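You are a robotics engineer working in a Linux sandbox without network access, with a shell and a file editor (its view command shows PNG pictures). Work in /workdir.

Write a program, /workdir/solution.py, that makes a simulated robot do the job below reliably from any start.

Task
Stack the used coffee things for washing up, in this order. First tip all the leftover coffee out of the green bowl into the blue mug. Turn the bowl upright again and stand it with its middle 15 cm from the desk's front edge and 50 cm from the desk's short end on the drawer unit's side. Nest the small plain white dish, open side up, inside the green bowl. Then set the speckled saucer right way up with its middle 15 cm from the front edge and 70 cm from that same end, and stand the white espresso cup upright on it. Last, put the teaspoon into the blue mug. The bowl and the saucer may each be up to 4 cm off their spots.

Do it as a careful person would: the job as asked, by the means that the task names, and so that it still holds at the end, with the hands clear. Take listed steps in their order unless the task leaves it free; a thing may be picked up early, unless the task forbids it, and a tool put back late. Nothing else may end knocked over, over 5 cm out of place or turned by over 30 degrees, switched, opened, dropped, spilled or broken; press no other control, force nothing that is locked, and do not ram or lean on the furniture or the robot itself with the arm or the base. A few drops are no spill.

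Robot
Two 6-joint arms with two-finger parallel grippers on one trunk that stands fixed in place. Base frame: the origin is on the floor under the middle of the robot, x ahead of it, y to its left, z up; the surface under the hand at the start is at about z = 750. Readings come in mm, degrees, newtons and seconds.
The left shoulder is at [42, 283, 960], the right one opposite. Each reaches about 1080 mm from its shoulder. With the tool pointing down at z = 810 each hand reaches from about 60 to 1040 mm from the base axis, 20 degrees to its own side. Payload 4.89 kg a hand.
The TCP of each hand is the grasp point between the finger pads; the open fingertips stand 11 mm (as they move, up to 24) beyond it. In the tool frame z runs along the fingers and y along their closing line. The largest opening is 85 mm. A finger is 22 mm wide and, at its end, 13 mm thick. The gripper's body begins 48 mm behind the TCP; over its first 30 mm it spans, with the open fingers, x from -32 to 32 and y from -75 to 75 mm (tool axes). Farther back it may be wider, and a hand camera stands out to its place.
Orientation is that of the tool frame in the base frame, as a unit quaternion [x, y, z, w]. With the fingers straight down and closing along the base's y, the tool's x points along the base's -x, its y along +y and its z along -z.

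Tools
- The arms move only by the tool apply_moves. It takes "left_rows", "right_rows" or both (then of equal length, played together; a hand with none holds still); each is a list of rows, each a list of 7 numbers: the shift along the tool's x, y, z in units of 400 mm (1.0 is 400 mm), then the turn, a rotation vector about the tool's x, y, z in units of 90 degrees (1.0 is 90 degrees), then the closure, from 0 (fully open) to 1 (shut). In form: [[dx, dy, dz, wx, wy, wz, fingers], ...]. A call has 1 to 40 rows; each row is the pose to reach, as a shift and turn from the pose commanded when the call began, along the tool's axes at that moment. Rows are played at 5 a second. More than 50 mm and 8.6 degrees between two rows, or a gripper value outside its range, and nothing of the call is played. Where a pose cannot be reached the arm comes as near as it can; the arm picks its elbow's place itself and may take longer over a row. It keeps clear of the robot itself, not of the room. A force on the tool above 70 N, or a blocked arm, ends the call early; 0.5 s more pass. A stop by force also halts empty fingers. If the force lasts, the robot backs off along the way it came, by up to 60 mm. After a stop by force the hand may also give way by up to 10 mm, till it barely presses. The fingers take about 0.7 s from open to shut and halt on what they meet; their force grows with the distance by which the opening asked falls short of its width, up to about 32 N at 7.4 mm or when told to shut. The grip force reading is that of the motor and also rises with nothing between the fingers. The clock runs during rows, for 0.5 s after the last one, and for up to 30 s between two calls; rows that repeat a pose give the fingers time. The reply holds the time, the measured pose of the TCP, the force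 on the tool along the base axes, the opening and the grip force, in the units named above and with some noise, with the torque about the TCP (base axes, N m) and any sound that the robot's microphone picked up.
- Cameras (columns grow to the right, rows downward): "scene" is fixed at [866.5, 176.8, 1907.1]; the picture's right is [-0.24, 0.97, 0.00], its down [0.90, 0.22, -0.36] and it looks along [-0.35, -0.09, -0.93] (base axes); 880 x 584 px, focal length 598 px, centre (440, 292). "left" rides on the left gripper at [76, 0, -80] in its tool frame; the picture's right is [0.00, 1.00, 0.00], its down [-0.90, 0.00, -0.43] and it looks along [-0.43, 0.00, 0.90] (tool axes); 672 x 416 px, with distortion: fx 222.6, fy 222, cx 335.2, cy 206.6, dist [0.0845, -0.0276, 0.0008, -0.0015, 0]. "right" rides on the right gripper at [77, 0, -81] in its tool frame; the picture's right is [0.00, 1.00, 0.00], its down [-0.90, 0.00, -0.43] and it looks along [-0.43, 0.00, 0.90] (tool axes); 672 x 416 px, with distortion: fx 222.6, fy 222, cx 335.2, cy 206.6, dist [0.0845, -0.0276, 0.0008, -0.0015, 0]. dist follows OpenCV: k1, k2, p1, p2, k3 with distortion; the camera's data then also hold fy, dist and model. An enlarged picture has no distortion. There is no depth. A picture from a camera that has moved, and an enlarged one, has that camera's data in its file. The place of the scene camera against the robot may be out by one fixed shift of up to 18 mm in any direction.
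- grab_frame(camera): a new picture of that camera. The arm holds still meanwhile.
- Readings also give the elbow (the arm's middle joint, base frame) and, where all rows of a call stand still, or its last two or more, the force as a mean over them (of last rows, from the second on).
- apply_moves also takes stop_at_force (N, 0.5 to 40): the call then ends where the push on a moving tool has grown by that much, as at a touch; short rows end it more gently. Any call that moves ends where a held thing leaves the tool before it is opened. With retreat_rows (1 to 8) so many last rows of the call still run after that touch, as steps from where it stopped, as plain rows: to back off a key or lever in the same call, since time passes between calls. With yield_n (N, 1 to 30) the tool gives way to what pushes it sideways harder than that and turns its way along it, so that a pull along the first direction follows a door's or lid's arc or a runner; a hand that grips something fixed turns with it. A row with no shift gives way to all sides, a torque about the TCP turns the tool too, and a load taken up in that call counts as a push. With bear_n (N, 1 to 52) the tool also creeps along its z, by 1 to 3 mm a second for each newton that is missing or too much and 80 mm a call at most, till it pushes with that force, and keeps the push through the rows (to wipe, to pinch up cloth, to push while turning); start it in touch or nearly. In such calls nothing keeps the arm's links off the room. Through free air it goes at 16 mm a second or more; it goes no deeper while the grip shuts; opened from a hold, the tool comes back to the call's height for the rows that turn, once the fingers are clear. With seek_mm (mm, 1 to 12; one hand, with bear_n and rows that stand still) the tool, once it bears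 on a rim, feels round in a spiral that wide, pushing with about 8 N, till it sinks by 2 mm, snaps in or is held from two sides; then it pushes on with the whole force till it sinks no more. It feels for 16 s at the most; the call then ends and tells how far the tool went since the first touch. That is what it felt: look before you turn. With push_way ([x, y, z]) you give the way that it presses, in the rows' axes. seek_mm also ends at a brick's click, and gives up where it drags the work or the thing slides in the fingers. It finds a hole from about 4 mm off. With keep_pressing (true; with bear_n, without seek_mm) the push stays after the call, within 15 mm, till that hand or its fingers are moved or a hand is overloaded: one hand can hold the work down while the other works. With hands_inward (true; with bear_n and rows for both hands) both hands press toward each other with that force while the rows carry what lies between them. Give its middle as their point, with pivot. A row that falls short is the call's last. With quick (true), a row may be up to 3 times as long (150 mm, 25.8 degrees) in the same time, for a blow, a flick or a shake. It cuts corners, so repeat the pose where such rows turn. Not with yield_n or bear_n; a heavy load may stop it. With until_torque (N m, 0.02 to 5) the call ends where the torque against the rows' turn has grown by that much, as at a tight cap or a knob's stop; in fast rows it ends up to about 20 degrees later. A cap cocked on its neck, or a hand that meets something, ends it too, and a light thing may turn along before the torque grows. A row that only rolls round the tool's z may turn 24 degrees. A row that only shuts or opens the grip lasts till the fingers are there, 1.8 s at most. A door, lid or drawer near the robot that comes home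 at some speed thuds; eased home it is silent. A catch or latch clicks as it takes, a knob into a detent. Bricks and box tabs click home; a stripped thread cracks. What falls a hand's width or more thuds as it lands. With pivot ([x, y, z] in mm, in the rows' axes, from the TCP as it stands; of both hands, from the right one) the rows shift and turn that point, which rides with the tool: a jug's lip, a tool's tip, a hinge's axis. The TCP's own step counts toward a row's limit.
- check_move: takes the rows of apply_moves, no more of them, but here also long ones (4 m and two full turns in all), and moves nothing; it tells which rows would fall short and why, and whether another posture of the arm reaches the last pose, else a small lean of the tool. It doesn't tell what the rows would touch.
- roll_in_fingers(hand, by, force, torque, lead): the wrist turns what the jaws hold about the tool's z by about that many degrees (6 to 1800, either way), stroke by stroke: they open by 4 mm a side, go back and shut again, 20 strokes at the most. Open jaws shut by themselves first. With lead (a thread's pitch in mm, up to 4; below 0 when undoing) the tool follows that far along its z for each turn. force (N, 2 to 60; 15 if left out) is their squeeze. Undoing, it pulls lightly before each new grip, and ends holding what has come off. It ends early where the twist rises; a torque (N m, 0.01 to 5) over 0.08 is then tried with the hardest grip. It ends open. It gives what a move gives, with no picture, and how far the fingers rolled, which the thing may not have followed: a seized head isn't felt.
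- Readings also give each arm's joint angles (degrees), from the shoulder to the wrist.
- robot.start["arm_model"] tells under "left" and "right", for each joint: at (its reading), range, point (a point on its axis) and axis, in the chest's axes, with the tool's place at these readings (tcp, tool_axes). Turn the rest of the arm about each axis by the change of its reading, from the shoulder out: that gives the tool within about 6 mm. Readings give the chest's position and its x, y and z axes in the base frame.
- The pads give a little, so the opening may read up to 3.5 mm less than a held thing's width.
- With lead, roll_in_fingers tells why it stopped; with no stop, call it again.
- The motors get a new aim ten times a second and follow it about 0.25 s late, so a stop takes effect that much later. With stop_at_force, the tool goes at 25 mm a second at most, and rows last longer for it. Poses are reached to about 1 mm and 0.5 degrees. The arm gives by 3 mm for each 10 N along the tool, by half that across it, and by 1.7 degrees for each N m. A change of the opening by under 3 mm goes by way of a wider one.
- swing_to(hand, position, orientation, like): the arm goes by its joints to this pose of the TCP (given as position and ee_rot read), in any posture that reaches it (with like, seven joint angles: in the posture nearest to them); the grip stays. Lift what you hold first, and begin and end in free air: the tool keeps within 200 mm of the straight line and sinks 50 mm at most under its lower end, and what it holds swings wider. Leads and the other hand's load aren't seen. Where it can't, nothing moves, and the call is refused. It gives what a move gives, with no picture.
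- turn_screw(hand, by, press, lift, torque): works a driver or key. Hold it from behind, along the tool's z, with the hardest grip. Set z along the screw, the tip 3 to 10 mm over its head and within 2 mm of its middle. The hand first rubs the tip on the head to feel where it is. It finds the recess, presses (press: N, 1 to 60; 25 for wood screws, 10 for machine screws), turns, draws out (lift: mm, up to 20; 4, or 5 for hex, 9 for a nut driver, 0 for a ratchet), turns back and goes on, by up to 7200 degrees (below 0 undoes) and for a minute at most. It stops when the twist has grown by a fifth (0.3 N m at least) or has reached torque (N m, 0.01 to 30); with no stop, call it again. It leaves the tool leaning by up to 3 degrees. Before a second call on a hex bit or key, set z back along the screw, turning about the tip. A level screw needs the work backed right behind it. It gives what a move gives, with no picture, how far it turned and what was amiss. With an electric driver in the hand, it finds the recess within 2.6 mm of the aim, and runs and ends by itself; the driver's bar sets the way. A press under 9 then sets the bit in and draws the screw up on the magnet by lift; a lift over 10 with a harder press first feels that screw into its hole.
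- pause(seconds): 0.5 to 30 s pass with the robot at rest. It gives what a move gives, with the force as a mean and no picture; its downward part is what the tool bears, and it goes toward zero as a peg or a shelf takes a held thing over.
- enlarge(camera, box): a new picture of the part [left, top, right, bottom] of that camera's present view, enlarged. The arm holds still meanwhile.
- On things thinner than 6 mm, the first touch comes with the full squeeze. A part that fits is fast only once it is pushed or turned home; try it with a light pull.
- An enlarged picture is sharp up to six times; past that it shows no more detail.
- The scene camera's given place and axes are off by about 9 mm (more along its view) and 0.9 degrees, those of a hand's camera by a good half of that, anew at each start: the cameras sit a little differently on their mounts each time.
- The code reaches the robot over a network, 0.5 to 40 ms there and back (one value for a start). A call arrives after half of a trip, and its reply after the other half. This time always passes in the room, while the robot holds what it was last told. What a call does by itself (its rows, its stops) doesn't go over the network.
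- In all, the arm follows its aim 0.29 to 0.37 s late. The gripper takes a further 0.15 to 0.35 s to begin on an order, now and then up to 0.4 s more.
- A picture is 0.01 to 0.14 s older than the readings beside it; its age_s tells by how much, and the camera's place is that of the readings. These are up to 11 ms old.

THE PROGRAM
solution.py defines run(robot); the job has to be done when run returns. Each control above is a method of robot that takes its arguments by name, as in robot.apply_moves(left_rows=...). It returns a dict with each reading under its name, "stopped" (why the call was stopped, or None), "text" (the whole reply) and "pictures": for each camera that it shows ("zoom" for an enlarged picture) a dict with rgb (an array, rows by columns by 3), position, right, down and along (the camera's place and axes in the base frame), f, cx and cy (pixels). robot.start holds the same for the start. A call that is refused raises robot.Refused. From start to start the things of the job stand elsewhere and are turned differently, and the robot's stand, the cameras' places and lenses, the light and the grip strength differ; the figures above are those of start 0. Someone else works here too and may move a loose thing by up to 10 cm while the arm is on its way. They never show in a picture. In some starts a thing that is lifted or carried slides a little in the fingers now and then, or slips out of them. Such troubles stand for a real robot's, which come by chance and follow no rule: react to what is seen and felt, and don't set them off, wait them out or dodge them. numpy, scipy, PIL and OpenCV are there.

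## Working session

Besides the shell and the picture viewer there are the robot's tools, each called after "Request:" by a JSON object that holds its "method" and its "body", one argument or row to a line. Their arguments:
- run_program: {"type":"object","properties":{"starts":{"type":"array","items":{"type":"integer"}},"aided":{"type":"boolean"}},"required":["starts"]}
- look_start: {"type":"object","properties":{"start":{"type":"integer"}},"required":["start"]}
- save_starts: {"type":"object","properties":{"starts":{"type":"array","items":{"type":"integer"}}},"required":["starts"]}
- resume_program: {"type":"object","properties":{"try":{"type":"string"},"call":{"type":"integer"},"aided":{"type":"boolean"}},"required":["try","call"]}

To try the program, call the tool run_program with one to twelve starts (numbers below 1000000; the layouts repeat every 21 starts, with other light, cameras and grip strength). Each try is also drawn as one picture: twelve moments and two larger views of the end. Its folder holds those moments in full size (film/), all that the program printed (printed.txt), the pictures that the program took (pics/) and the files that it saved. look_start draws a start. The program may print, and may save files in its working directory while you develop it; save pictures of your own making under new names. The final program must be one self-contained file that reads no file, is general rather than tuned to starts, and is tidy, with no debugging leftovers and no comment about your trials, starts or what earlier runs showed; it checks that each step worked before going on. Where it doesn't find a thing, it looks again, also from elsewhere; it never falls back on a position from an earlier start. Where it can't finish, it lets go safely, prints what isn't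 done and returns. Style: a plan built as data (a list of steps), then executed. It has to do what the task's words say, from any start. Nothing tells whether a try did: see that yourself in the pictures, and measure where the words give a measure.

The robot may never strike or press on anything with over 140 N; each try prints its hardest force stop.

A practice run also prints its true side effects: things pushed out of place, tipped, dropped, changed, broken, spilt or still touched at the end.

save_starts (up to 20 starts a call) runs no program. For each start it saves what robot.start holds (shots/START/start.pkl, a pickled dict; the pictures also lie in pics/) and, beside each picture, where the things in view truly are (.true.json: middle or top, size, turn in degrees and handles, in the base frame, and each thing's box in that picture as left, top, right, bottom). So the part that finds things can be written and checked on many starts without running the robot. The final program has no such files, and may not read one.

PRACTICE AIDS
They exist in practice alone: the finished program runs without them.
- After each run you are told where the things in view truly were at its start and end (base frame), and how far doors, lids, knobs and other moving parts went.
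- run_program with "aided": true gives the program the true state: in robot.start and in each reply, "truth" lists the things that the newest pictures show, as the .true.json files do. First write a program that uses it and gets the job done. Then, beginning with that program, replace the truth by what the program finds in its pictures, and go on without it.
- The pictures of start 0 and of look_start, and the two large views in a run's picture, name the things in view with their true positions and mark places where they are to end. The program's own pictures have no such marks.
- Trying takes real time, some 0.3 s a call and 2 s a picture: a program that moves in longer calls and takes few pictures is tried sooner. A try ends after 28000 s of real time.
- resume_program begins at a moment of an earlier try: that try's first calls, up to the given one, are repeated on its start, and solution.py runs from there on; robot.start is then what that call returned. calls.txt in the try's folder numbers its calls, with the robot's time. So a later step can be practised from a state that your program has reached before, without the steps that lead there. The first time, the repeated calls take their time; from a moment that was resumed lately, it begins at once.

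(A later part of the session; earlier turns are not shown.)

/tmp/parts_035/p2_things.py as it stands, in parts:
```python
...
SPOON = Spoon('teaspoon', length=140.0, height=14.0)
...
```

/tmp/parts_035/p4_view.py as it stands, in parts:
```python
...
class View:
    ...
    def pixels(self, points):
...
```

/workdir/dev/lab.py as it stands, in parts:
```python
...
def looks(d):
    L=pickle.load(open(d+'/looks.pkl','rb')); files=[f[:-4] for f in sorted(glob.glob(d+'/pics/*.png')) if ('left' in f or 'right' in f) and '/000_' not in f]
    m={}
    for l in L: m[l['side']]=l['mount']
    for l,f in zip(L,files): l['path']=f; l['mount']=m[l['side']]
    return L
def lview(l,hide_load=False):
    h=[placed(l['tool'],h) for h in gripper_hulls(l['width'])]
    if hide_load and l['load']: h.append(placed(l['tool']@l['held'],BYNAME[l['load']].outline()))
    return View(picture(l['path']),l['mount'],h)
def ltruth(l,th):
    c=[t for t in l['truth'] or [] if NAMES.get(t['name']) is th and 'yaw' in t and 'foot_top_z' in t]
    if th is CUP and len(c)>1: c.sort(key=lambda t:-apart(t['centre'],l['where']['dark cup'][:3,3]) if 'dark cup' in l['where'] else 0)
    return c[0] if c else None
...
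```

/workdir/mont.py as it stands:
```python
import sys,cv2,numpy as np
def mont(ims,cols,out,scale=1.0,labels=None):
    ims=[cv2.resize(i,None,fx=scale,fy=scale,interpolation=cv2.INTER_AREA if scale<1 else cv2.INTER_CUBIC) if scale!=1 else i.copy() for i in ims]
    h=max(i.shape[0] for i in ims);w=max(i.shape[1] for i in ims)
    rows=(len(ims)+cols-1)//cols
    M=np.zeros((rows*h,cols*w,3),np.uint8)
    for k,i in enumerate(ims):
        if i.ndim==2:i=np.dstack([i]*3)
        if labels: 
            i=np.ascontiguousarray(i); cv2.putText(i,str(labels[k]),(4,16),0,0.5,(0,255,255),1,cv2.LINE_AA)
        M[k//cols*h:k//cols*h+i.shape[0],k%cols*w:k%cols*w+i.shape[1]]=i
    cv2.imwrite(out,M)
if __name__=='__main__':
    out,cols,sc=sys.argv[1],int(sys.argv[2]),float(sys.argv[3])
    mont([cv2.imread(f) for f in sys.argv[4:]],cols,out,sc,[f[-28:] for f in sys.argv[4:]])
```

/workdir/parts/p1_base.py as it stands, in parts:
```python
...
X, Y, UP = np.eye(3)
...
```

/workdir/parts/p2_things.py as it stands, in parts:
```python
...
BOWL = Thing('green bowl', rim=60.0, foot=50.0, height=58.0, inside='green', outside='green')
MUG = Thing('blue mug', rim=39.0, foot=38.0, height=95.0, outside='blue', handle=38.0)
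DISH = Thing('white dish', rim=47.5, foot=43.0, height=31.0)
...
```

```bash
cd /workdir && cat parts/p8_*
```

```text
# ---------------------------------------------------------------- the robot at the desk

# Where each hand looks from at first: depth, distance from the desk's end, height, yaw, lean.
OUTLOOKS = {'right': [(130, 900, 330, 0, 0), (390, 800, 310, -80, 0), (340, 720, 290, 15, 18)],
            'left': [(80, 330, 350, 0, 0), (390, 620, 310, 80, 0), (340, 520, 290, -15, 18)]}
SEARCH_REACH = 130.0


class Cell:
    """The two hands, and what is known about the desk and the things on it."""

    def __init__(self, robot):
        self.robot, self.readings = robot, dict(robot.start)
        self.left, self.right = self.hands = [Hand(self, 'left'), Hand(self, 'right')]
        self.corner = None
        self.clutter = np.array([[800, 0, 0, 700, DESK_Z + 130]])     # until the desk has been looked at
        self.where = {}     # each thing's pose, as far as it is known
        self.seen = set()   # the things that were seen there since they were last touched

    def call(self, control, **arguments):
        try:
            reply = getattr(self.robot, control)(**arguments)
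        except self.robot.Refused as refusal:
            raise Trouble(f'{control} was refused: {refusal}') from refusal
        self.readings.update(reply)
        return reply

    def spot(self, depth, along, height=0.0):
        """The point that far behind the desk's front edge, from its drawer end, and over its top."""
        return np.array([self.corner[0] + depth, self.corner[1] - along, DESK_Z + height])

    def other(self, hand):
        return self.right if hand is self.left else self.left

    def holder(self, thing):
        return next((hand for hand in self.hands if hand.load is thing), None)

    # ------------------------------------------------------------ room to move

    def rest(self, hand):
        return downward([390, 350, DESK_Z + 350] if hand is self.left else [330, -560, DESK_Z + 370])

    def send_to_rest(self, hand):
        if not hand.load and np.linalg.norm((hand.pose - self.rest(hand))[:3, 3]) > 70:
            hand.travel(self.rest(hand))

    def posts(self, without):
        """Upright tubes round all that stands on the desk."""
        poses = {thing: pose for thing, pose in self.where.items() if thing not in without and not self.holder(thing)}
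        if self.corner is not None:
            poses[JUG] = at(self.spot(*JUG_CORNER[:2])) @ turn(UP, JUG_CORNER[2])
        return np.vstack([self.clutter, *(thing.posts(pose) for thing, pose in poses.items())])

    def obstacles(self, hand, without=(), other_resting=False):
        other = self.other(hand)
        pose = self.rest(other) if other_resting and not other.load else other.pose
        boxes = [np.sort([self.spot(*corner) for corner in np.transpose(box)], 0)
                 for box in KEEP_OUT.values() if self.corner is not None]
        boxes.append(TRUNK + self.readings['chest position'])
        (balls,), (joints,) = other.balls(pose[None], FULL_OPENING)
        balls = np.vstack([balls, other.arm.root(joints)]) + [0, 0, 0, 20]
        return Obstacles(self.posts(without), np.array(boxes), balls)

    def marks(self, hand, ways, opening, without=()):
        """How well the arm manages each of the ways, rows of tool poses; below zero it does not."""
        count, length = ways.shape[:2]
        balls, joints = hand.balls(ways.reshape(-1, 4, 4), opening)
        ease = hand.arm.ease(joints).reshape(count, length).min(1)
        joints = np.nan_to_num(joints.reshape(count, length, 6))
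        sound = (ease > 2) & (np.abs(np.diff(joints, axis=1)).max((1, 2), initial=0) < 90)
        if not sound.any():
            return np.full(count, -1000.0)
        balls, obstacles = balls[np.repeat(sound, length)], self.obstacles(hand, without, True)
        over_desk = balls[..., 2] - balls[..., 3] - DESK_Z
        links = np.minimum(obstacles.gap(balls[:, :LINK_BALLS]), over_desk[:, :LINK_BALLS].min(1))
        tool = np.minimum(obstacles.gap(balls[:, LINK_BALLS:]), over_desk[:, LINK_BALLS:][:, :len(HAND_BALLS)].min(1))
        gaps, link_gaps = np.full((2, count), -99.0)
        gaps[sound], link_gaps[sound] = np.reshape([np.minimum(links, tool), links], (2, -1, length)).min(2)
        travel = np.abs(joints[:, 0] - np.nan_to_num(hand.arm.joints(hand.pose[None]))).max(1)
        marks = (20 + np.minimum(gaps, 25) + np.minimum(gaps, 8) + 0.2 * np.minimum(link_gaps, 60)
                 + 0.4 * np.minimum(ease, 30) - 0.03 * travel)
        return np.where(gaps > 0, marks, gaps - 500)

    # ------------------------------------------------------------ looking

    def tour(self, hand, shift=0.0):
        """Pictures from the hand's outlooks."""
        self.send_to_rest(self.other(hand))
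        hand.set_fingers(FULL_OPENING)
        snaps = []
        for depth, along, height, yaw, lean in OUTLOOKS[hand.side]:
            hand.travel(downward(self.spot(depth - shift, along + shift, height), yaw, lean))
            snaps.append(hand.snap())
        return snaps

    def survey(self, attempt):
        """Measure the desk, set the cameras right and find every thing."""
        self.left.travel(raised(self.rest(self.left), 30 * attempt))
        self.corner = find_corner([self.left.look()])
        views = []
        for hand in (self.right, self.left):
            snaps = self.tour(hand, 35 * attempt)
            hand.mount = calibrate([View(picture, hulls=hulls) for picture, hulls in snaps])
            views += [View(picture, hand.mount, hulls) for picture, hulls in snaps]
        self.corner = find_corner(views[3:])
        for thing in (BOWL, MUG, DISH, SAUCER, CUP, DARK_CUP, SPOON):
            self.notice(thing, views, self.spot(380, 720), 430)
        self.clutter = find_clutter(views, self.corner, self.where)

    def masked(self, views, thing, near):
        """The views with the other things blocked out, but for those that the thing stands in or bears."""
        poses = {other: pose for other, pose in self.where.items() if apart(pose[:3, 3], near) > 25}
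        poses.update({hand.load: hand.pose @ hand.held for hand in self.hands if hand.load})
        hulls = [placed(pose, other.outline()) for other, pose in poses.items() if other is not thing]
        return [view.without(hulls) for view in views]

    def notice(self, thing, views, near, reach):
        """Note where the views show the thing; False if they do not show it."""
        facing = bearing(self.where[thing][:3, 0]) if thing in self.where else 0
        pose = find(thing, self.masked(views, thing, near), at(near) @ turn(UP, facing), reach)
        if pose is not None:
            self.where[thing] = pose
            self.seen.add(thing)
        return pose is not None

    def glance(self, hand, thing):
        """Look for the thing about its last known place, and for any other that has plainly left its own."""
        views = [hand.look()]
        for other, pose in list(self.where.items()):
            if other not in (thing, SPOON) and not self.holder(other):
                filled, seen = rim_filled(other, self.masked(views, other, pose[:3, 3]), pose)
                if seen > 0.6 and filled < 0.55:
                    self.notice(other, views, pose[:3, 3], SEARCH_REACH)
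        return self.notice(thing, views, self.where[thing][:3, 3], SEARCH_REACH)

    def watch(self, hand, thing):
        """Carry the load to where the hand's camera sees the thing past it, and look for the thing anew."""
        top = at(self.place_of(thing)[:3, 3] + UP * thing.height)
        tool = inverse(hand.held)
        eye, way = placed(tool, CAMERA), tool[:3, 2]
        for heights in ((35, 90), (150,)):
            sighted = [eye - way * (eye[2] + height) / way[2] for height in heights]
            self.bring(hand, np.concatenate([spun(top, ALL_ROUND, [at(-point)]) for point in sighted]))
            if self.glance(hand, thing):
                return
        self.search(thing)

    def views_of(self, point):
        """Views of the point by a hand that is free: one from over it, then one at a slant."""
        for leans in ((0, 15), (-18,)):
            tools = np.array([downward(point, yaw, lean) for yaw in ALL_ROUND for lean in leans])
            ways = (tools @ at([-20, 0, -190]))[:, None]
            hand, marks = max(((hand, self.marks(hand, ways, FULL_OPENING)) for hand in self.hands if not hand.load),
                              key=lambda choice: choice[1].max() - apart(choice[0].pose[:3, 3], point) / 40)
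            if marks.max() > 0:
                self.send_to_rest(self.other(hand))
                hand.travel(ways[marks.argmax(), 0])
                yield hand.look()

    def verify(self, thing):
        """See where the thing stands, beginning with where it is thought to."""
        place = self.place_of(thing)[:3, 3]
        if not any(self.notice(thing, [view], place, SEARCH_REACH) for view in self.views_of(place)):
            self.search(thing)

    def stands_near(self, thing, place, slack):
        return thing in self.seen and apart(self.where[thing][:3, 3], place) < slack

    def search(self, thing):
        """Look for a thing that is not where it was: over that place, then all over the desk."""
        self.seen.discard(thing)
        if thing in self.where:
            near = np.r_[self.where[thing][:2, 3], DESK_Z]
            if any(self.notice(thing, [view], near, 200) for view in self.views_of(near)):
                return
        for hand in self.hands:
            if not hand.load:
                views = [View(picture, hand.mount, hulls) for picture, hulls in self.tour(hand, 25)]
                if self.notice(thing, views, self.spot(380, 720), 430):
                    return
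        for hand in self.hands:
            self.send_to_rest(hand)
        overview = View(self.call('grab_frame', camera='scene')['pictures']['scene'])
        if not self.notice(thing, [overview], self.spot(380, 720), 430):
            raise Trouble(f'the {thing.name} is nowhere to be seen')

    def place_of(self, thing):
        if thing not in self.where:
            self.search(thing)
        return self.where[thing]

    # ------------------------------------------------------------ taking and leaving things

    def choose_grip(self, thing, uses, without):
        """The hand, grip and spin that best take the thing and then go one of the ways in `uses`.
        A grip that serves none of them comes last; it can at least bring the thing nearer."""
        choices = []
        for hand, grip in itertools.product(self.hands, GRIPS[thing]):
            ways = spun(self.place_of(thing), grip.spins, [grip.hover, grip.entry, grip.pose])
            marks = self.marks(hand, ways, grip.opening, [thing, *without])
            if marks.max() > 0:
                best, *spare = np.sort(self.marks(hand, uses @ grip.pose, grip.opening, [thing, *without]))[:-4:-1]
                mark = marks.max() + max(best, -200) + np.clip(spare, 0, 50).sum() / 10 - grip.cost
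                choices.append((mark, hand, grip, grip.spins[marks.argmax()]))
        if not choices:
            raise Trouble(f'there is no room to take the {thing.name}')
        return max(choices, key=lambda choice: choice[0])[1:]

    def fetch(self, thing, uses, without=()):
        """Take the thing and lift it clear; gives the hand that holds it."""
        if self.holder(thing):
            return self.holder(thing)
        self.free_hands()
        for upper in (DISH, CUP):
            if upper is not thing and self.stands_near(upper, self.place_of(thing)[:3, 3], 30):
                self.fetch(upper, self.spare_places(upper), [thing])
                self.free_hands()
        for _ in range(4):
            hand, grip, spin = self.choose_grip(thing, uses, without)
            before = dict(self.where)
            self.send_to_rest(self.other(hand))
            hand.opening = grip.opening
            hand.travel(before[thing] @ turn(UP, spin) @ grip.hover)
            if not self.glance(hand, thing):
                self.search(thing)
            elif all(apart(pose[:3, 3], self.where[each][:3, 3]) < 10 and angle_between(pose, self.where[each]) < 15
                     for each, pose in before.items()):
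                self.take(hand, thing, grip, spin)
                return hand
        raise Trouble(f'the {thing.name} does not stay in one place')

    def take(self, hand, thing, grip, spin):
        base = self.where[thing] @ turn(UP, spin)
        entry, pose = base @ grip.entry, base @ grip.pose
        self.seen.discard(thing)
        hand.follow(entry, STEADY)
        if grip.on_desk:
            if not hand.follow(raised(entry, pose[2, 3] - entry[2, 3] - 9), CREEP, touch=3):
                raise Trouble('the fingers did not feel the desk')
            if hand.pose[2, 3] > pose[2, 3] + 4:
                raise Trouble(f'the fingers met something beside the {thing.name}')
            pose = raised(pose, hand.pose[2, 3] + 0.8 - pose[2, 3])
            hand.follow([raised(hand.pose, 0.8), pose], CREEP)
        elif hand.follow(pose, GENTLE, touch=3) and hand.pose[2, 3] > pose[2, 3] + 4:
            raise Trouble(f'the fingers met something on their way to the {thing.name}')
        hand.set_fingers(grip.squeeze)
        hand.load, hand.grip = thing, grip
        hand.held = inverse(hand.pose) @ base @ at(-grip.shove * X) @ turn(UP, -spin if thing is CUP else 0)
        self.check_hold(hand)
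        hand.follow(raised(hand.pose, 24 + grip.droop), GENTLE)
        self.check_hold(hand, hand.look())

    def check_hold(self, hand, view=None):
        """Make sure that the load is still there, and with a view, see how it sits in the fingers."""
        thing, grip, pose = hand.load, hand.grip, hand.pose @ hand.held
        there = grip.widths[0] < hand.reading('width') < grip.widths[1]
        if there and view and not grip.on_desk:
            pinch = hand.pose @ at(UP * (fingertip(hand.reading('width')) - 10))
            pose, share = fit_rim(thing, [view], pose, pinch, np.array([2, 0.8, 3, 1.2, 4, 0.3]))
            there = share > 0.6 or grip.felt or hand.bears() > 0.5
            if share > 0.6:
                hand.held = inverse(hand.pose) @ pose
        if not there:
            self.where[thing] = at([*pose[:2, 3], DESK_Z]) @ turn(UP, bearing(pose[:3, 0]))
            hand.load = None
            hand.set_fingers(grip.opening)
            raise Trouble(f'the {thing.name} is not in the fingers')

    def bring(self, hand, ways, without=()):
        """Carry the load to the beginning of the best way that it can get to; gives that way's index."""
        self.send_to_rest(self.other(hand))
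        tools = ways @ inverse(hand.held)
        marks = self.marks(hand, tools, hand.reading('width'), without)
        for index in np.argsort(-marks)[:min(np.sum(marks > 0), 24)]:
            path = hand.route(tools[index, 0])
            if path is not None:
                hand.follow(path, STEADY)
                self.check_hold(hand)
                return index
        raise AwkwardGrip(f'there is no room to bring the {hand.load.name}')

    def lower(self, hand, pose, deeper):
        """Go down to the tool pose and that much deeper, but only till the load touches
        or the fingers are about to."""
        poses = np.array([raised(pose, height) for height in np.arange(24, -deeper - 1, -1)])
        balls = carried(poses, np.vstack([finger_balls(hand.reading('width')), finger_balls(hand.grip.opening)]))
        clear = self.obstacles(hand).gap(balls) > 1.5
        hand.follow(raised(pose, min(hand.pose[2, 3] - pose[2, 3], 40 + hand.grip.droop)), GENTLE)
        hand.follow(poses[max(np.cumprod(clear).sum() - 1, 0)], GENTLE, touch=3)

    def set_down(self, hand, target):
        """Stand the load upright at the target, and draw the fingers out the way they came in."""
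        thing, grip = hand.load, hand.grip
        pose = target @ inverse(hand.held)
        self.lower(hand, pose, 8)
        hand.load, self.where[thing] = None, target
        if grip.droop:
            hand.set_fingers(14)
            hand.follow(raised(pose, 1), CREEP, touch=5)
        base = hand.pose @ inverse(grip.pose)
        hand.set_fingers(grip.opening)
        hand.follow(base @ grip.entry, GENTLE)
        hand.follow(base @ grip.hover, STEADY)

    def recover(self):
        """After a trouble: see whether a load is still held, and bring the fingers up into free air."""
        self.call('pause', seconds=1)
        for hand in self.hands:
            if hand.load:
                with contextlib.suppress(Trouble):
                    self.check_hold(hand, hand.look())
            if not hand.load and hand.pose[2, 3] < DESK_Z + 130:
                hand.follow(raised(hand.pose, DESK_Z + 130 - hand.pose[2, 3]), GENTLE)

    def spare_places(self, thing):
        """Ways to stand the thing in the middle of the desk."""
        places = level_grid(self.spot(380, 560), 140, 70, DESK_Z).reshape(-1, 3)
        return np.concatenate([ways_down(thing, place)[::3] for place in places])

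    def free_hands(self):
        """Leave whatever is held on a free place."""
        for hand in self.hands:
            if hand.load:
                ways = self.spare_places(hand.load)
                self.set_down(hand, ways[self.bring(hand, ways), -1])

    def let_go(self):
        self.free_hands()
        for hand in self.hands:
            self.send_to_rest(hand)
```

```bash
cd /workdir && cat parts/p9_* ; cat dev/x4.py dev/trace.py dev/lab.py dev/ed.py dev/sum.py
```

```text
# ---------------------------------------------------------------- the steps

@dataclass(eq=False)
class Step:
    """do() acts, check() looks at what came of it, and holds() tells from all that has been seen
    whether the step is done."""
    thing: Thing

    def check(self, cell):
        if self.thing not in cell.seen and not cell.holder(self.thing):
            cell.verify(self.thing)


@dataclass(eq=False)
class Pour(Step):
    """Tip all that is in the bowl into the mug; the bowl stays in the hand, upright again."""
    into: Thing
    emptied: bool = False

    # The bowl's tilt, and how far its lip is then past the mug's middle.  Coffee that runs
    # slowly creeps back along the outside, so the lip begins well over the middle.
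    READY = [(0, -45), (20, -35), (40, -20)]
    FLOW = [(50, 14), (60, 15), (72, 10), (85, 5), (108, 0)]

    def __str__(self):
        return f'tip the coffee out of the {self.thing.name} into the {self.into.name}'

    def tilted(self, stages, gap):
        """Poses of the bowl, lip toward -x, in the mug's frame; its lowest point clears the rim by the gap."""
        tilts, reaches = np.transpose(stages)
        poses = []
        for tilt in np.linspace(tilts[0], tilts[-1], int(np.ptp(tilts) / 5) + 1):
            pose = (at(-X * np.interp(tilt, tilts, reaches)) @ turn(Y, -tilt)
                    @ at(X * self.thing.rim - UP * self.thing.height))
            poses.append(raised(pose, self.into.height + gap - placed(pose, self.thing.outline())[:, 2].min()))
        return np.array(poses)

    def do(self, cell):
        ready, flow = self.tilted(self.READY, 18), self.tilted(self.FLOW, 5)
        ways = spun(at(cell.place_of(self.into)[:3, 3]), ALL_ROUND, [*ready[::4], *flow[::3], flow[-1]])
        hand = cell.fetch(self.thing, ways, [self.into])
        aimed = cell.where[self.into][:3, 3]
        spin = turn(UP, ALL_ROUND[cell.bring(hand, ways, [self.into])])
        hand.follow(at(aimed) @ spin @ ready @ inverse(hand.held), STEADY)
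        cell.check_hold(hand, hand.look())
        seen = cell.glance(hand, self.into)
        if not seen or apart(aimed, cell.where[self.into][:3, 3]) > 25:
            hand.follow(at(aimed) @ spin @ ready[::-1] @ inverse(hand.held), STEADY)
            if not seen:
                cell.watch(hand, self.into)
            raise Trouble(f'the {self.into.name} is not where it was')
        base, to_tool = at(cell.where[self.into][:3, 3]) @ spin, inverse(hand.held)
        hand.follow(base @ flow[0] @ to_tool, GENTLE)
        hand.follow(base @ flow @ to_tool, (9, 1.7))
        cell.call('pause', seconds=2.5)
        hand.follow(base @ flow[::-1] @ to_tool, STEADY)
        hand.follow(base @ ready[::-1] @ to_tool, STEADY)
        view = hand.look()
        cell.check_hold(hand, view)
        self.emptied = is_empty(self.thing, view, hand.pose @ hand.held)

    def holds(self, cell):
        return self.emptied


@dataclass(eq=False)
class Stand(Step):
    """Stand a thing upright on a spot of the desk, or just beside it if something is in the way."""
    depth: float
    along: float

    def __str__(self):
        return (f'stand the {self.thing.name} {self.depth / 10:g} cm from the front edge '
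                f'and {self.along / 10:g} cm from the end')

    def ways(self, cell):
        places = cell.spot(self.depth, self.along) + np.vstack([[0, 0, 0], 24 * heading(ALL_ROUND)])
        x, y, tube, wall, _ = cell.posts([self.thing]).T
        gaps = (np.hypot(places[:, :1] - x, places[:, 1:2] - y) - tube - wall).min(1) - self.thing.rim
        return ways_down(self.thing, places[np.minimum(gaps, 12).argmax()])

    def do(self, cell):
        hand = cell.fetch(self.thing, self.ways(cell))
        ways = self.ways(cell)
        target = ways[cell.bring(hand, ways), -1]
        cell.check_hold(hand, hand.look())
        cell.set_down(hand, target)

    def holds(self, cell):
        return cell.stands_near(self.thing, cell.spot(self.depth, self.along), 32)


@dataclass(eq=False)
class Stack(Step):
    """Stand a thing upright on the middle of another one's bottom."""
    onto: Thing

    def __str__(self):
        return f'stand the {self.thing.name} in the {self.onto.name}'

    def seat(self, cell):
        return cell.place_of(self.onto)[:3, 3] + UP * FLOOR

    def ways(self, cell):
        return spun(at(self.seat(cell)), ALL_ROUND, [at(UP * (self.onto.height + 16)), np.eye(4)])

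    def do(self, cell):
        aimed = self.seat(cell)
        hand = cell.fetch(self.thing, self.ways(cell), [self.onto])
        cell.watch(hand, self.onto)
        if apart(aimed, self.seat(cell)) > 15:
            raise Trouble(f'the {self.onto.name} is not where it was')
        ways = self.ways(cell)
        target = ways[cell.bring(hand, ways, [self.onto]), -1]
        cell.check_hold(hand, hand.look())
        cell.set_down(hand, target)

    def holds(self, cell):
        return self.onto in cell.seen and cell.stands_near(self.thing, self.seat(cell), 12)


@dataclass(eq=False)
class Insert(Step):
    """Put the spoon into the mug, bowl first."""
    into: Thing
    inside: bool = False

    def __str__(self):
        return f'put the {self.thing.name} into the {self.into.name}'

    def ways(self, cell):
        slant = turn(Y, 68) @ at(-X * self.thing.length / 2)
        over, inside = at([10, 0, self.into.height + 20]) @ slant, at([15, 0, 38]) @ slant
        return spun(at(cell.place_of(self.into)[:3, 3]), ALL_ROUND, [over, inside])

    def do(self, cell):
        hand = cell.fetch(self.thing, self.ways(cell))
        cell.watch(hand, self.into)
        ways = self.ways(cell)
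        cell.lower(hand, ways[cell.bring(hand, ways), -1] @ inverse(hand.held), 24)
        hand.load = None
        del cell.where[self.thing]
        hand.set_fingers(hand.grip.opening)
        hand.follow([hand.pose @ at(-25 * UP), raised(hand.pose @ at(-50 * UP), 50)], GENTLE)

    def check(self, cell):
        if self.thing not in cell.seen and not cell.holder(self.thing):
            mug = cell.place_of(self.into)[:3, 3]
            self.inside = any(spoon_in(self.into, view, mug) > 0.45 for view in cell.views_of(mug + UP * 60))
        if not self.inside:
            super().check(cell)

    def holds(self, cell):
        return self.inside


@dataclass(eq=False)
class Review:
    """Look once more at what was stacked, so that a step that has come undone is taken up again."""
    things: list
    looked: bool = False

    def __str__(self):
        return 'look over the stacks once more'

    def do(self, cell):
        for thing in self.things:
            cell.verify(thing)

    def check(self, cell):
        self.looked = cell.seen.issuperset(self.things)

    def holds(self, cell):
        return self.looked


PLAN = [
    Pour(BOWL, into=MUG),
    Stand(BOWL, depth=150, along=500),
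    Stack(DISH, onto=BOWL),
    Stand(SAUCER, depth=150, along=700),
    Stack(CUP, onto=SAUCER),
    Insert(SPOON, into=MUG),
    Review([SAUCER, CUP, BOWL, DISH]),
]
TRIES = 6


def attempt(cell, what, action, *arguments):
    """Run the action; after a trouble, get the hands into free air.  True if there was none."""
    try:
        action(*arguments)
        return True
    except Trouble as trouble:
        print(f'{what}: {trouble}')
        with contextlib.suppress(Trouble):
            cell.recover()
            if isinstance(trouble, AwkwardGrip):
                cell.free_hands()
        return False


def execute(cell, plan):
    """Always take up the first step that does not hold.  Gives the steps that are left undone."""
    tries = Counter()
    while True:
        undone = [step for step in plan if not step.holds(cell)]
        if not undone or tries[undone[0]] == TRIES:
            return undone
        step = undone[0]
        tries[step] += 1
        attempt(cell, step, step.do, cell)
        attempt(cell, step, step.check, cell)
        print(f'{"done" if step.holds(cell) else "not yet done"}: {step}')


def run(robot):
    cell, undone = Cell(robot), [copy.copy(step) for step in PLAN]
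    if any(attempt(cell, 'look over the desk', cell.survey, failures) for failures in range(3)):
        undone = execute(cell, undone)
    if not any(attempt(cell, 'let go', cell.let_go) for _ in range(3)):
        print('the hands could not be brought to rest')
    for step in undone:
        print(f'NOT DONE: {step}')
_B=Cell.bring; _ONCE={BOWL,SPOON,CUP,SAUCER}
def _bring(s,hand,ways,without=()):
    if hand.load in _ONCE: _ONCE.discard(hand.load); raise AwkwardGrip('forced')
    return _B(s,hand,ways,without)
Cell.bring=_bring
_E=execute
def execute(cell,plan):
    _E(cell,plan); print('SHIFT')
    plan[1].along-=60; plan[3].depth+=50; plan[3].along-=20; plan[-1].looked=False
    return _E(cell,plan)


# ================================================================ development trace
import pickle as _pickle, time as _time
_LOG=open('trace.txt','w'); _CELL=[None]; _TRUE={}; _LOOKS=[]
_NAMES={'slop bowl':BOWL,'mug':MUG,'sugar dish':DISH,'saucer':SAUCER,'espresso cup':CUP,'teaspoon':SPOON}
def _say(*a):
    print('%6.1f'%_CELL[0].readings['t'],*a,file=_LOG,flush=True)
_print=print
def print(*a,**k):
    if 'file' not in k: _say('>>>',*a)
    _print(*a,**k)
def _r(v,n=1): return np.round(np.asarray(v,float),n).tolist()
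def _note_truth(reply):
    for t in reply.get('truth') or []:
        th=_NAMES.get(t['name'])
        if th and 'centre' in t and 'yaw' in t:
            if th is CUP and _CELL[0].corner is not None and apart(t['centre'],_CELL[0].spot(568,700))<20: continue
            _TRUE[th]=t
def _true(th):
    t=_TRUE.get(th)
    if not t: return None
    return np.array(t['centre'])-heading(t['yaw'])*getattr(th,'handle',0)/2
_call=Cell.call
def _traced_call(self,control,**kw):
    _CELL[0]=self
    r=_call(self,control,**kw); _note_truth(r)
    if control=='grab_frame' and kw['camera']!='scene':
        h=self.left if kw['camera']=='left' else self.right
        _LOOKS.append(dict(side=h.side,t=self.readings['t'],tool=h.pose,width=h.reading('width'),mount=h.mount,load=h.load and h.load.name,held=h.held,eye=r['pictures'][h.side]['position'],where={k.name:v for k,v in self.where.items()},truth=r.get('truth'),corner=self.corner))
        _pickle.dump(_LOOKS,open('looks.pkl','wb'))
    elif control!='grab_frame':
        for h in self.hands:
            if h.side+'_rows' in kw or (control=='pause' and h.load):
                _say('   ',h.side[0],control[:5],len(kw.get(h.side+'_rows',[])),_r(h.reading('position'),0),'w',h.reading('width'),'ff',h.reading('finger_force'),'F',h.reading('wrist_force'),(r['stopped'] or '')[:110], *[l for l in r['text'].split('\n') if 'sound' in l.lower() or 'heard' in l.lower()])
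    return r
Cell.call=_traced_call
def _wrap(owner,name,after):
    get=(lambda:globals()[name]) if owner is None else (lambda:getattr(owner,name)); f=get()
    def g(*a,**k):
        t=_time.process_time(); r=f(*a,**k); after(r,_time.process_time()-t,*a,**k); return r
    globals().__setitem__(name,g) if owner is None else setattr(owner,name,g)
def _after_find(r,dt,th,*a):
    tr=_true(th)
    _say('find',th.name,'look',len(_LOOKS)-1,'%.1fs'%dt,None if r is None else (_r(r[:3,3]),round(bearing(r[:3,0]))),'' if tr is None or r is None else 'err %s yaw %d tilt %s'%(_r(r[:2,3]-tr[:2]),wrapped(bearing(r[:3,0])-_TRUE[th]['yaw']),_TRUE[th].get('tilt')))
_wrap(None,'find',_after_find)
_wrap(None,'spoon_in',lambda r,dt,*a:_say('spoon_in',round(float(r),2),'look',len(_LOOKS)-1))
_wrap(None,'is_empty',lambda r,dt,*a:_say('is_empty',r))
_wrap(None,'find_corner',lambda r,dt,*a:_say('corner',_r(r)))
_wrap(None,'calibrate',lambda r,dt,*a:_say('mount',_r(r,2)))
_wrap(Cell,'choose_grip',lambda r,dt,c,th,*a:_say('grip',th.name,r[0].side,'#',[g is r[1] for g in GRIPS[th]].index(True),'spin',r[2],'%.1fs'%dt))
def _after_hold(r,dt,c,h,view=None):
    if view and h.load and not h.grip.on_desk:
        p=h.pose@h.held; nom=h.grip.pose@h.held; tr=_true(h.load); mid=placed(p,UP*h.load.height/2)
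        _say('hold',h.load.name,'look',len(_LOOKS)-1,'off',_r(nom[:3,3]),'tilt',round(tilt_of(nom),1),'' if tr is None else 'err %s tilt %.1f true %s'%(_r(mid-tr),tilt_of(p),_TRUE[h.load].get('tilt')))
_wrap(Cell,'check_hold',_after_hold)
import sys,json,glob,os,re,time,pickle
sys.path[:0]=['/workdir']
import numpy as np,cv2
from mont import mont
src=''.join(open(f).read() for f in sorted(glob.glob('/workdir/parts/p[1-6]*.py')))
exec(compile(src,'parts','exec'))
def picture(path):
    pic=json.load(open(path+'.json')); pic['rgb']=cv2.imread(path+'.png')[...,::-1].copy(); return pic
CAM=frame([76.5,0,-80.5],unit([-.9027,0,-.4303]),unit([-.4303,0,.9027]))
def view(path,mount=np.zeros(6),opening=85):
    p=picture(path)
    if 'scene' in path: return View(p)
    a=unit(p['along']); tool=frame(p['position'],unit(np.cross(a,p['right'])),a)@inverse(CAM)
    v=View(p,mount,[placed(tool,h) for h in gripper_hulls(opening)]); v.tool=tool; v.path=path
    return v
def mounts(d):
    f=d+'/mounts.pkl'
    if not os.path.exists(f):
        pickle.dump({s:calibrate([view(f[:-4]) for f in sorted(glob.glob(f'{d}/pics/*_{s}.png'))[:4]]) for s in('left','right')},open(f,'wb'))
    return pickle.load(open(f,'rb'))
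def survey(d):
    m=mounts(d); return [view(f[:-4],m[s]) for s in('left','right') for f in sorted(glob.glob(f'{d}/pics/*_{s}.png'))[:4]]
def grey(a,lo=0,hi=1): return np.dstack([np.uint8(np.clip((a-lo)/(hi-lo),0,1)*255)]*3)
NAMES={'slop bowl':BOWL,'mug':MUG,'sugar dish':DISH,'saucer':SAUCER,'espresso cup':CUP,'teaspoon':SPOON}
def true_pose(t):
    th=NAMES[t['name']]; p=at([*t['centre'][:2],t['foot_top_z'][0]])@turn(UP,t['yaw'])
    return p@at(-X*getattr(th,'handle',0)/2)
def truth(n):
    d={}
    for c in ['scene','left','right']:
        for t in json.load(open(f'/workdir/shots/{n%21}/pics/000_{c}.true.json'))['things']: d.setdefault(t['name'],t)
    x,y,_=d['side desk top']['top']
    return {NAMES[k]:true_pose(t) for k,t in d.items() if k in NAMES},np.array([x-200,y+550])
def draw(v,pts,im=None,col=(0,255,255)):
    im=v.rgb[...,::-1].copy() if im is None else im
    for u in v.pixels(np.asarray(pts)).reshape(-1,2): cv2.circle(im,(int(u[0]*16),int(u[1]*16)),14,col,-1,cv2.LINE_AA,4)
    return im
BYNAME={t.name:t for t in (BOWL,MUG,DISH,SAUCER,CUP,DARK_CUP,SPOON)}
def looks(d):
    L=pickle.load(open(d+'/looks.pkl','rb')); files=[f[:-4] for f in sorted(glob.glob(d+'/pics/*.png')) if ('left' in f or 'right' in f) and '/000_' not in f]
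    m={}
    for l in L: m[l['side']]=l['mount']
    for l,f in zip(L,files): l['path']=f; l['mount']=m[l['side']]
    return L
def lview(l,hide_load=False):
    h=[placed(l['tool'],h) for h in gripper_hulls(l['width'])]
    if hide_load and l['load']: h.append(placed(l['tool']@l['held'],BYNAME[l['load']].outline()))
    return View(picture(l['path']),l['mount'],h)
def ltruth(l,th):
    c=[t for t in l['truth'] or [] if NAMES.get(t['name']) is th and 'yaw' in t and 'foot_top_z' in t]
    if th is CUP and len(c)>1: c.sort(key=lambda t:-apart(t['centre'],l['where']['dark cup'][:3,3]) if 'dark cup' in l['where'] else 0)
    return c[0] if c else None
def shown(l,things=()):
    v=lview(l); im=v.rgb[...,::-1].copy(); im[v.free==0,0]=np.minimum(im[v.free==0,0],200)+40
    if l['load']: draw(v,placed(l['tool']@l['held'],BYNAME[l['load']].outline()[:16]),im,(255,255,0))
    for th in things:
        if th.name in l['where']: draw(v,placed(l['where'][th.name],th.outline()[:16]),im)
    return im
def sheet(d,idx,things=(),cols=3,scale=0.75,out='v/a.png'):
    L=looks(d); mont([shown(L[i],things) for i in idx],cols,out,scale,[str(i) for i in idx])
def sub(p,old,new):
    p='/workdir/'+p; s=open(p).read(); assert s.count(old)>=1,(p,old); open(p,'w').write(s.replace(old,new))
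def between(p,a,b,new):
    p='/workdir/'+p; s=open(p).read(); i=s.index(a); j=s.index(b,i) if b else len(s); open(p,'w').write(s[:i]+new+s[j:])
P1,P2,P3,P4,P5,P6,P7,P8,P9=['parts/'+n for n in ('p1_base.py','p2_things.py','p3_arm.py','p4_view.py','p5_see.py','p6_hand.py','p7_grips.py','p8_cell.py','p9_plan.py')]
# compact story of runs: troubles, slides, things that moved while not held
exec(open('/workdir/dev/lab.py').read())
for d in sys.argv[1:]:
    print('==',d)
    for l in open(d+'/trace.txt'):
        if '>>>' in l and 'done: ' not in l or 'sound' in l.lower() or 'heard' in l.lower(): print('  ',l.strip()[:170])
    print('  ',*[re.sub(r' +',' ',l.strip().replace('grip ','').replace('spin ','').replace('# ','#'))[:-5].rsplit('.',1)[0]+';' for l in open(d+'/trace.txt') if ' grip ' in l])
    print('   holds',*[' '.join(l.split()[2:4])[:5]+l[l.index(' off')+4:].split('err')[0].strip() for l in open(d+'/trace.txt') if ' hold ' in l and (max(map(abs,eval(l[l.index('['):l.index(']')+1])))>8 or float(l.split('tilt')[1].split()[0])>6)], *[l.split()[1]+l.split()[2] for l in open(d+'/trace.txt') if 'spoon_in' in l])
    last={}; prev=None
    for i,l in enumerate(looks(d)):
        for th in (BOWL,MUG,DISH,SAUCER,CUP,SPOON):
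            t=ltruth(l,th)
            if not t or (th is CUP and 'dark cup' in l['where'] and apart(t['centre'],l['where']['dark cup'][:3,3])<20) or (th is CUP and 'dark cup' not in l['where']): continue
            if l['load']==th.name:
                r=placed(inverse(l['tool']),t['centre'])
                if th in last and last[th][0]=='held' and np.linalg.norm(r-last[th][1])>3: print('   %.0f look %d'%(l['t'],i),th.name,'slid',(r-last[th][1]).round(),'tilt',t['tilt'])
                last[th]=('held',r); continue
            if th in last and last[th][0]=='free' and apart(t['centre'],last[th][1])>8: print('   %.0f..%.0f'%(last[th][2],l['t']),th.name,'moved',last[th][1],'->',t['centre'],'tilt',t['tilt'])
            last[th]=('free',t['centre'],l['t'])
```

```bash
cd /workdir && ls runs | tr '\n' ' ' | tail -c 1500; echo; grep -H spoon_in runs/*/trace.txt | sed 's/runs\///; s/\/trace.txt//' | awk '{print $1,$2,$4,$5,$6}' | tr '\n' ';'; echo; grep -n -B12 -A3 "met something" runs/036_start2/trace.txt | cut -c1-170 | head -60
```

```text
003_start0 004_start0 005_start0 006_start0 007_start0 008_start0 009_start0 011_start10 011_start4 011_start8 012_start4 013_start4 014_start4 015_start4 016_start4 017_start4 018_start4 019_start17 019_start28 019_start35 019_start43 020_start28 021_start4 022_start0 022_start4 023_start0 023_start4 024_start4 025_start35 027_start17 027_start28 027_start35 027_start43 028_start28 029_start28 030_start17 031_start17 031_start4 032_start17 032_start18 032_start28 032_start6 033_start28 034_start17 035_start102 035_start110 035_start111 035_start112 035_start113 035_start114 035_start119 035_start121 036_start12 036_start2 
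027_start35: 275.5 1.39 look 33;027_start43: 265.2 1.13 look 34;032_start17: 250.7 0.71 look 31;032_start18: 251.5 0.48 look 31;032_start28: 298.9 1.38 look 35;032_start6: 265.5 0.73 look 31;035_start102: 279.3 0.98 look 31;035_start110: 289.8 0.89 look 37;035_start111: 271.8 0.96 look 32;035_start112: 285.8 0.98 look 35;035_start113: 264.7 0.69 look 31;035_start114: 264.1 1.3 look 31;035_start119: 273.5 0.96 look 31;035_start121: 253.4 0.98 look 32;036_start12: 363.1 0.31 look 49;036_start12: 367.4 0.1 look 50;036_start12: 490.3 0.39 look 67;036_start12: 492.6 0.25 look 68;036_start2: 507.3 0.43 look 68;036_start2: 509.7 0.13 look 69;036_start2: 543.2 0.49 look 73;
305- 547.5 find espresso cup look 75 0.1s ([544.9, -91.1, 755.0], 0) err [-1.7, 1.6] yaw -152 tilt 0
306- 549.9     r apply 7 [553.0, 79.0, 940.0] w 23.9 ff 0.0 F [0.2, 0.1, -0.5] 
307- 549.9 find green bowl look 76 0.1s ([548.5, 104.2, 750.0], 0) err [0.5, 0.2] yaw -41 tilt 0
308- 551.1     r apply 1 [560.0, 78.0, 944.0] w 23.9 ff 0.1 F [-0.2, -0.8, 0.0] 
309- 551.1 find white dish look 77 0.1s ([550.5, 106.7, 755.0], 75) err [-0.5, -0.3] yaw 148 tilt 0
310- 551.1 >>> done: look over the stacks once more
311- 551.1 >>> SHIFT
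312- 551.1 grip white dish right # 0 spin 30.0 2.5s
313- 555.6     r apply 5 [552.0, 106.0, 903.0] w 44.9 ff 0.0 F [0.5, -0.5, -0.2] 
314- 555.6 find white dish look 78 0.1s ([550.1, 107.2, 755.0], 75) err [-0.9, 0.2] yaw 148 tilt 0
315- 557.7     r apply 6 [550.0, 108.0, 824.0] w 44.9 ff 0.2 F [-0.6, -0.8, 0.7] 
316- 560.0     r apply 7 [550.0, 107.0, 793.0] w 45.3 ff 0.1 F [0.0, -1.0, 1.7] stopped in row 7 (right hand): the force on the tool changed by as much as was asked; the 
317: 560.0 >>> stand the green bowl 15 cm from the front edge and 44 cm from the end: the fingers met something on their way to the white dish
318- 564.6     r apply 12 [549.0, 107.0, 878.0] w 45.0 ff 0.0 F [-0.4, 0.1, 0.6] 
319- 564.6 >>> not yet done: stand the green bowl 15 cm from the front edge and 44 cm from the end
320- 564.6 grip green bowl left # 3 spin 60.0 0.7s
```

```bash
cd /workdir && grep -H "find teaspoon" runs/036*/trace.txt | sed 's/runs\///; s/\/trace.txt//' | cut -c1-130; cat > dev/t27.py <<'E'
exec(open('/workdir/dev/lab.py').read())
ims=[];lab=[]
for f in sorted(glob.glob('runs/*/trace.txt')):
    d=os.path.dirname(f)
    idx=[(int(l.split()[-1]),l.split()[2]) for l in open(f) if 'spoon_in' in l]
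    if not idx: continue
    L=looks(d)
    for i,s in idx:
        l=L[i]; v=lview(l); p=l['where']['blue mug'][:3,3]; c=v.pixels(p+UP*85)
        im=cv2.getRectSubPix(v.rgb[...,::-1].copy(),(130,130),tuple(map(float,c)))
        t=ltruth(l,SPOON)
        ims.append(cv2.resize(im,None,fx=2,fy=2,interpolation=cv2.INTER_CUBIC)); lab.append(f"{d[5:].replace('start','')} {s} {'in' if t and t['centre'][2]>790 else 'out'}")
mont(ims,6,'v/a.png',1,lab)
E
python dev/t27.py
```

```text
036_start12:  27.7 find teaspoon look 6 6.3s ([886.1, 82.9, 750.0], -22) err [3.1, -0.1] yaw 1 tilt 0
036_start12: 340.5 find teaspoon look 46 0.9s ([887.9, 83.4, 750.0], -25) err [4.9, 0.4] yaw -1 tilt 0
036_start12: 369.3 find teaspoon look 51 0.8s None 
036_start12: 371.9 find teaspoon look 52 1.0s ([294.4, -142.0, 750.0], -38) err [-559.6, -228.0] yaw -11 tilt 13
036_start12: 385.0 find teaspoon look 53 0.5s None 
036_start12: 387.6 find teaspoon look 54 1.4s ([337.4, 121.7, 750.0], -94) err [-516.6, 35.7] yaw -67 tilt 13
036_start12: 400.0 find teaspoon look 55 0.5s ([338.6, 226.4, 750.0], 94) err [-515.4, 140.4] yaw 121 tilt 13
036_start12: 405.1 find teaspoon look 56 0.9s None 
036_start12: 408.1 find teaspoon look 57 1.2s ([239.7, 24.7, 750.0], 29) err [-614.3, -61.3] yaw 56 tilt 13
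036_start12: 421.0 find teaspoon look 58 0.6s None 
036_start12: 423.2 find teaspoon look 59 1.5s None 
036_start12: 427.0 find teaspoon look 60 1.1s None 
036_start12: 443.2 find teaspoon look 63 6.0s ([856.6, 88.0, 750.0], -25) err [2.6, 2.0] yaw 2 tilt 13
036_start12: 455.4 find teaspoon look 64 1.4s ([858.7, 87.1, 750.0], -26) err [4.7, 1.1] yaw 0 tilt 13
036_start12: 505.7 find teaspoon look 71 4.3s ([1039.8, 1.0, 750.0], -3) err [615.8, 286.0] yaw -9 tilt 98
036_start12: 521.1 find teaspoon look 74 4.9s ([1008.4, -121.7, 750.0], -87) err [584.4, 163.3] yaw -94 tilt 98
036_start2:  29.7 find teaspoon look 6 6.7s ([931.8, -5.9, 750.0], -172) err [1.8, 1.1] yaw 0 tilt 0
036_start2: 480.6 find teaspoon look 65 0.6s ([931.7, -7.6, 750.0], -173) err [1.7, -0.6] yaw 0 tilt 0
036_start2: 517.8 find teaspoon look 70 0.6s ([709.7, 185.9, 750.0], -180) err [2.7, 2.9] yaw 1 tilt 13
036_start2: 522.5 find teaspoon look 71 0.6s ([709.9, 185.7, 750.0], 180) err [2.9, 2.7] yaw 0 tilt 13
```

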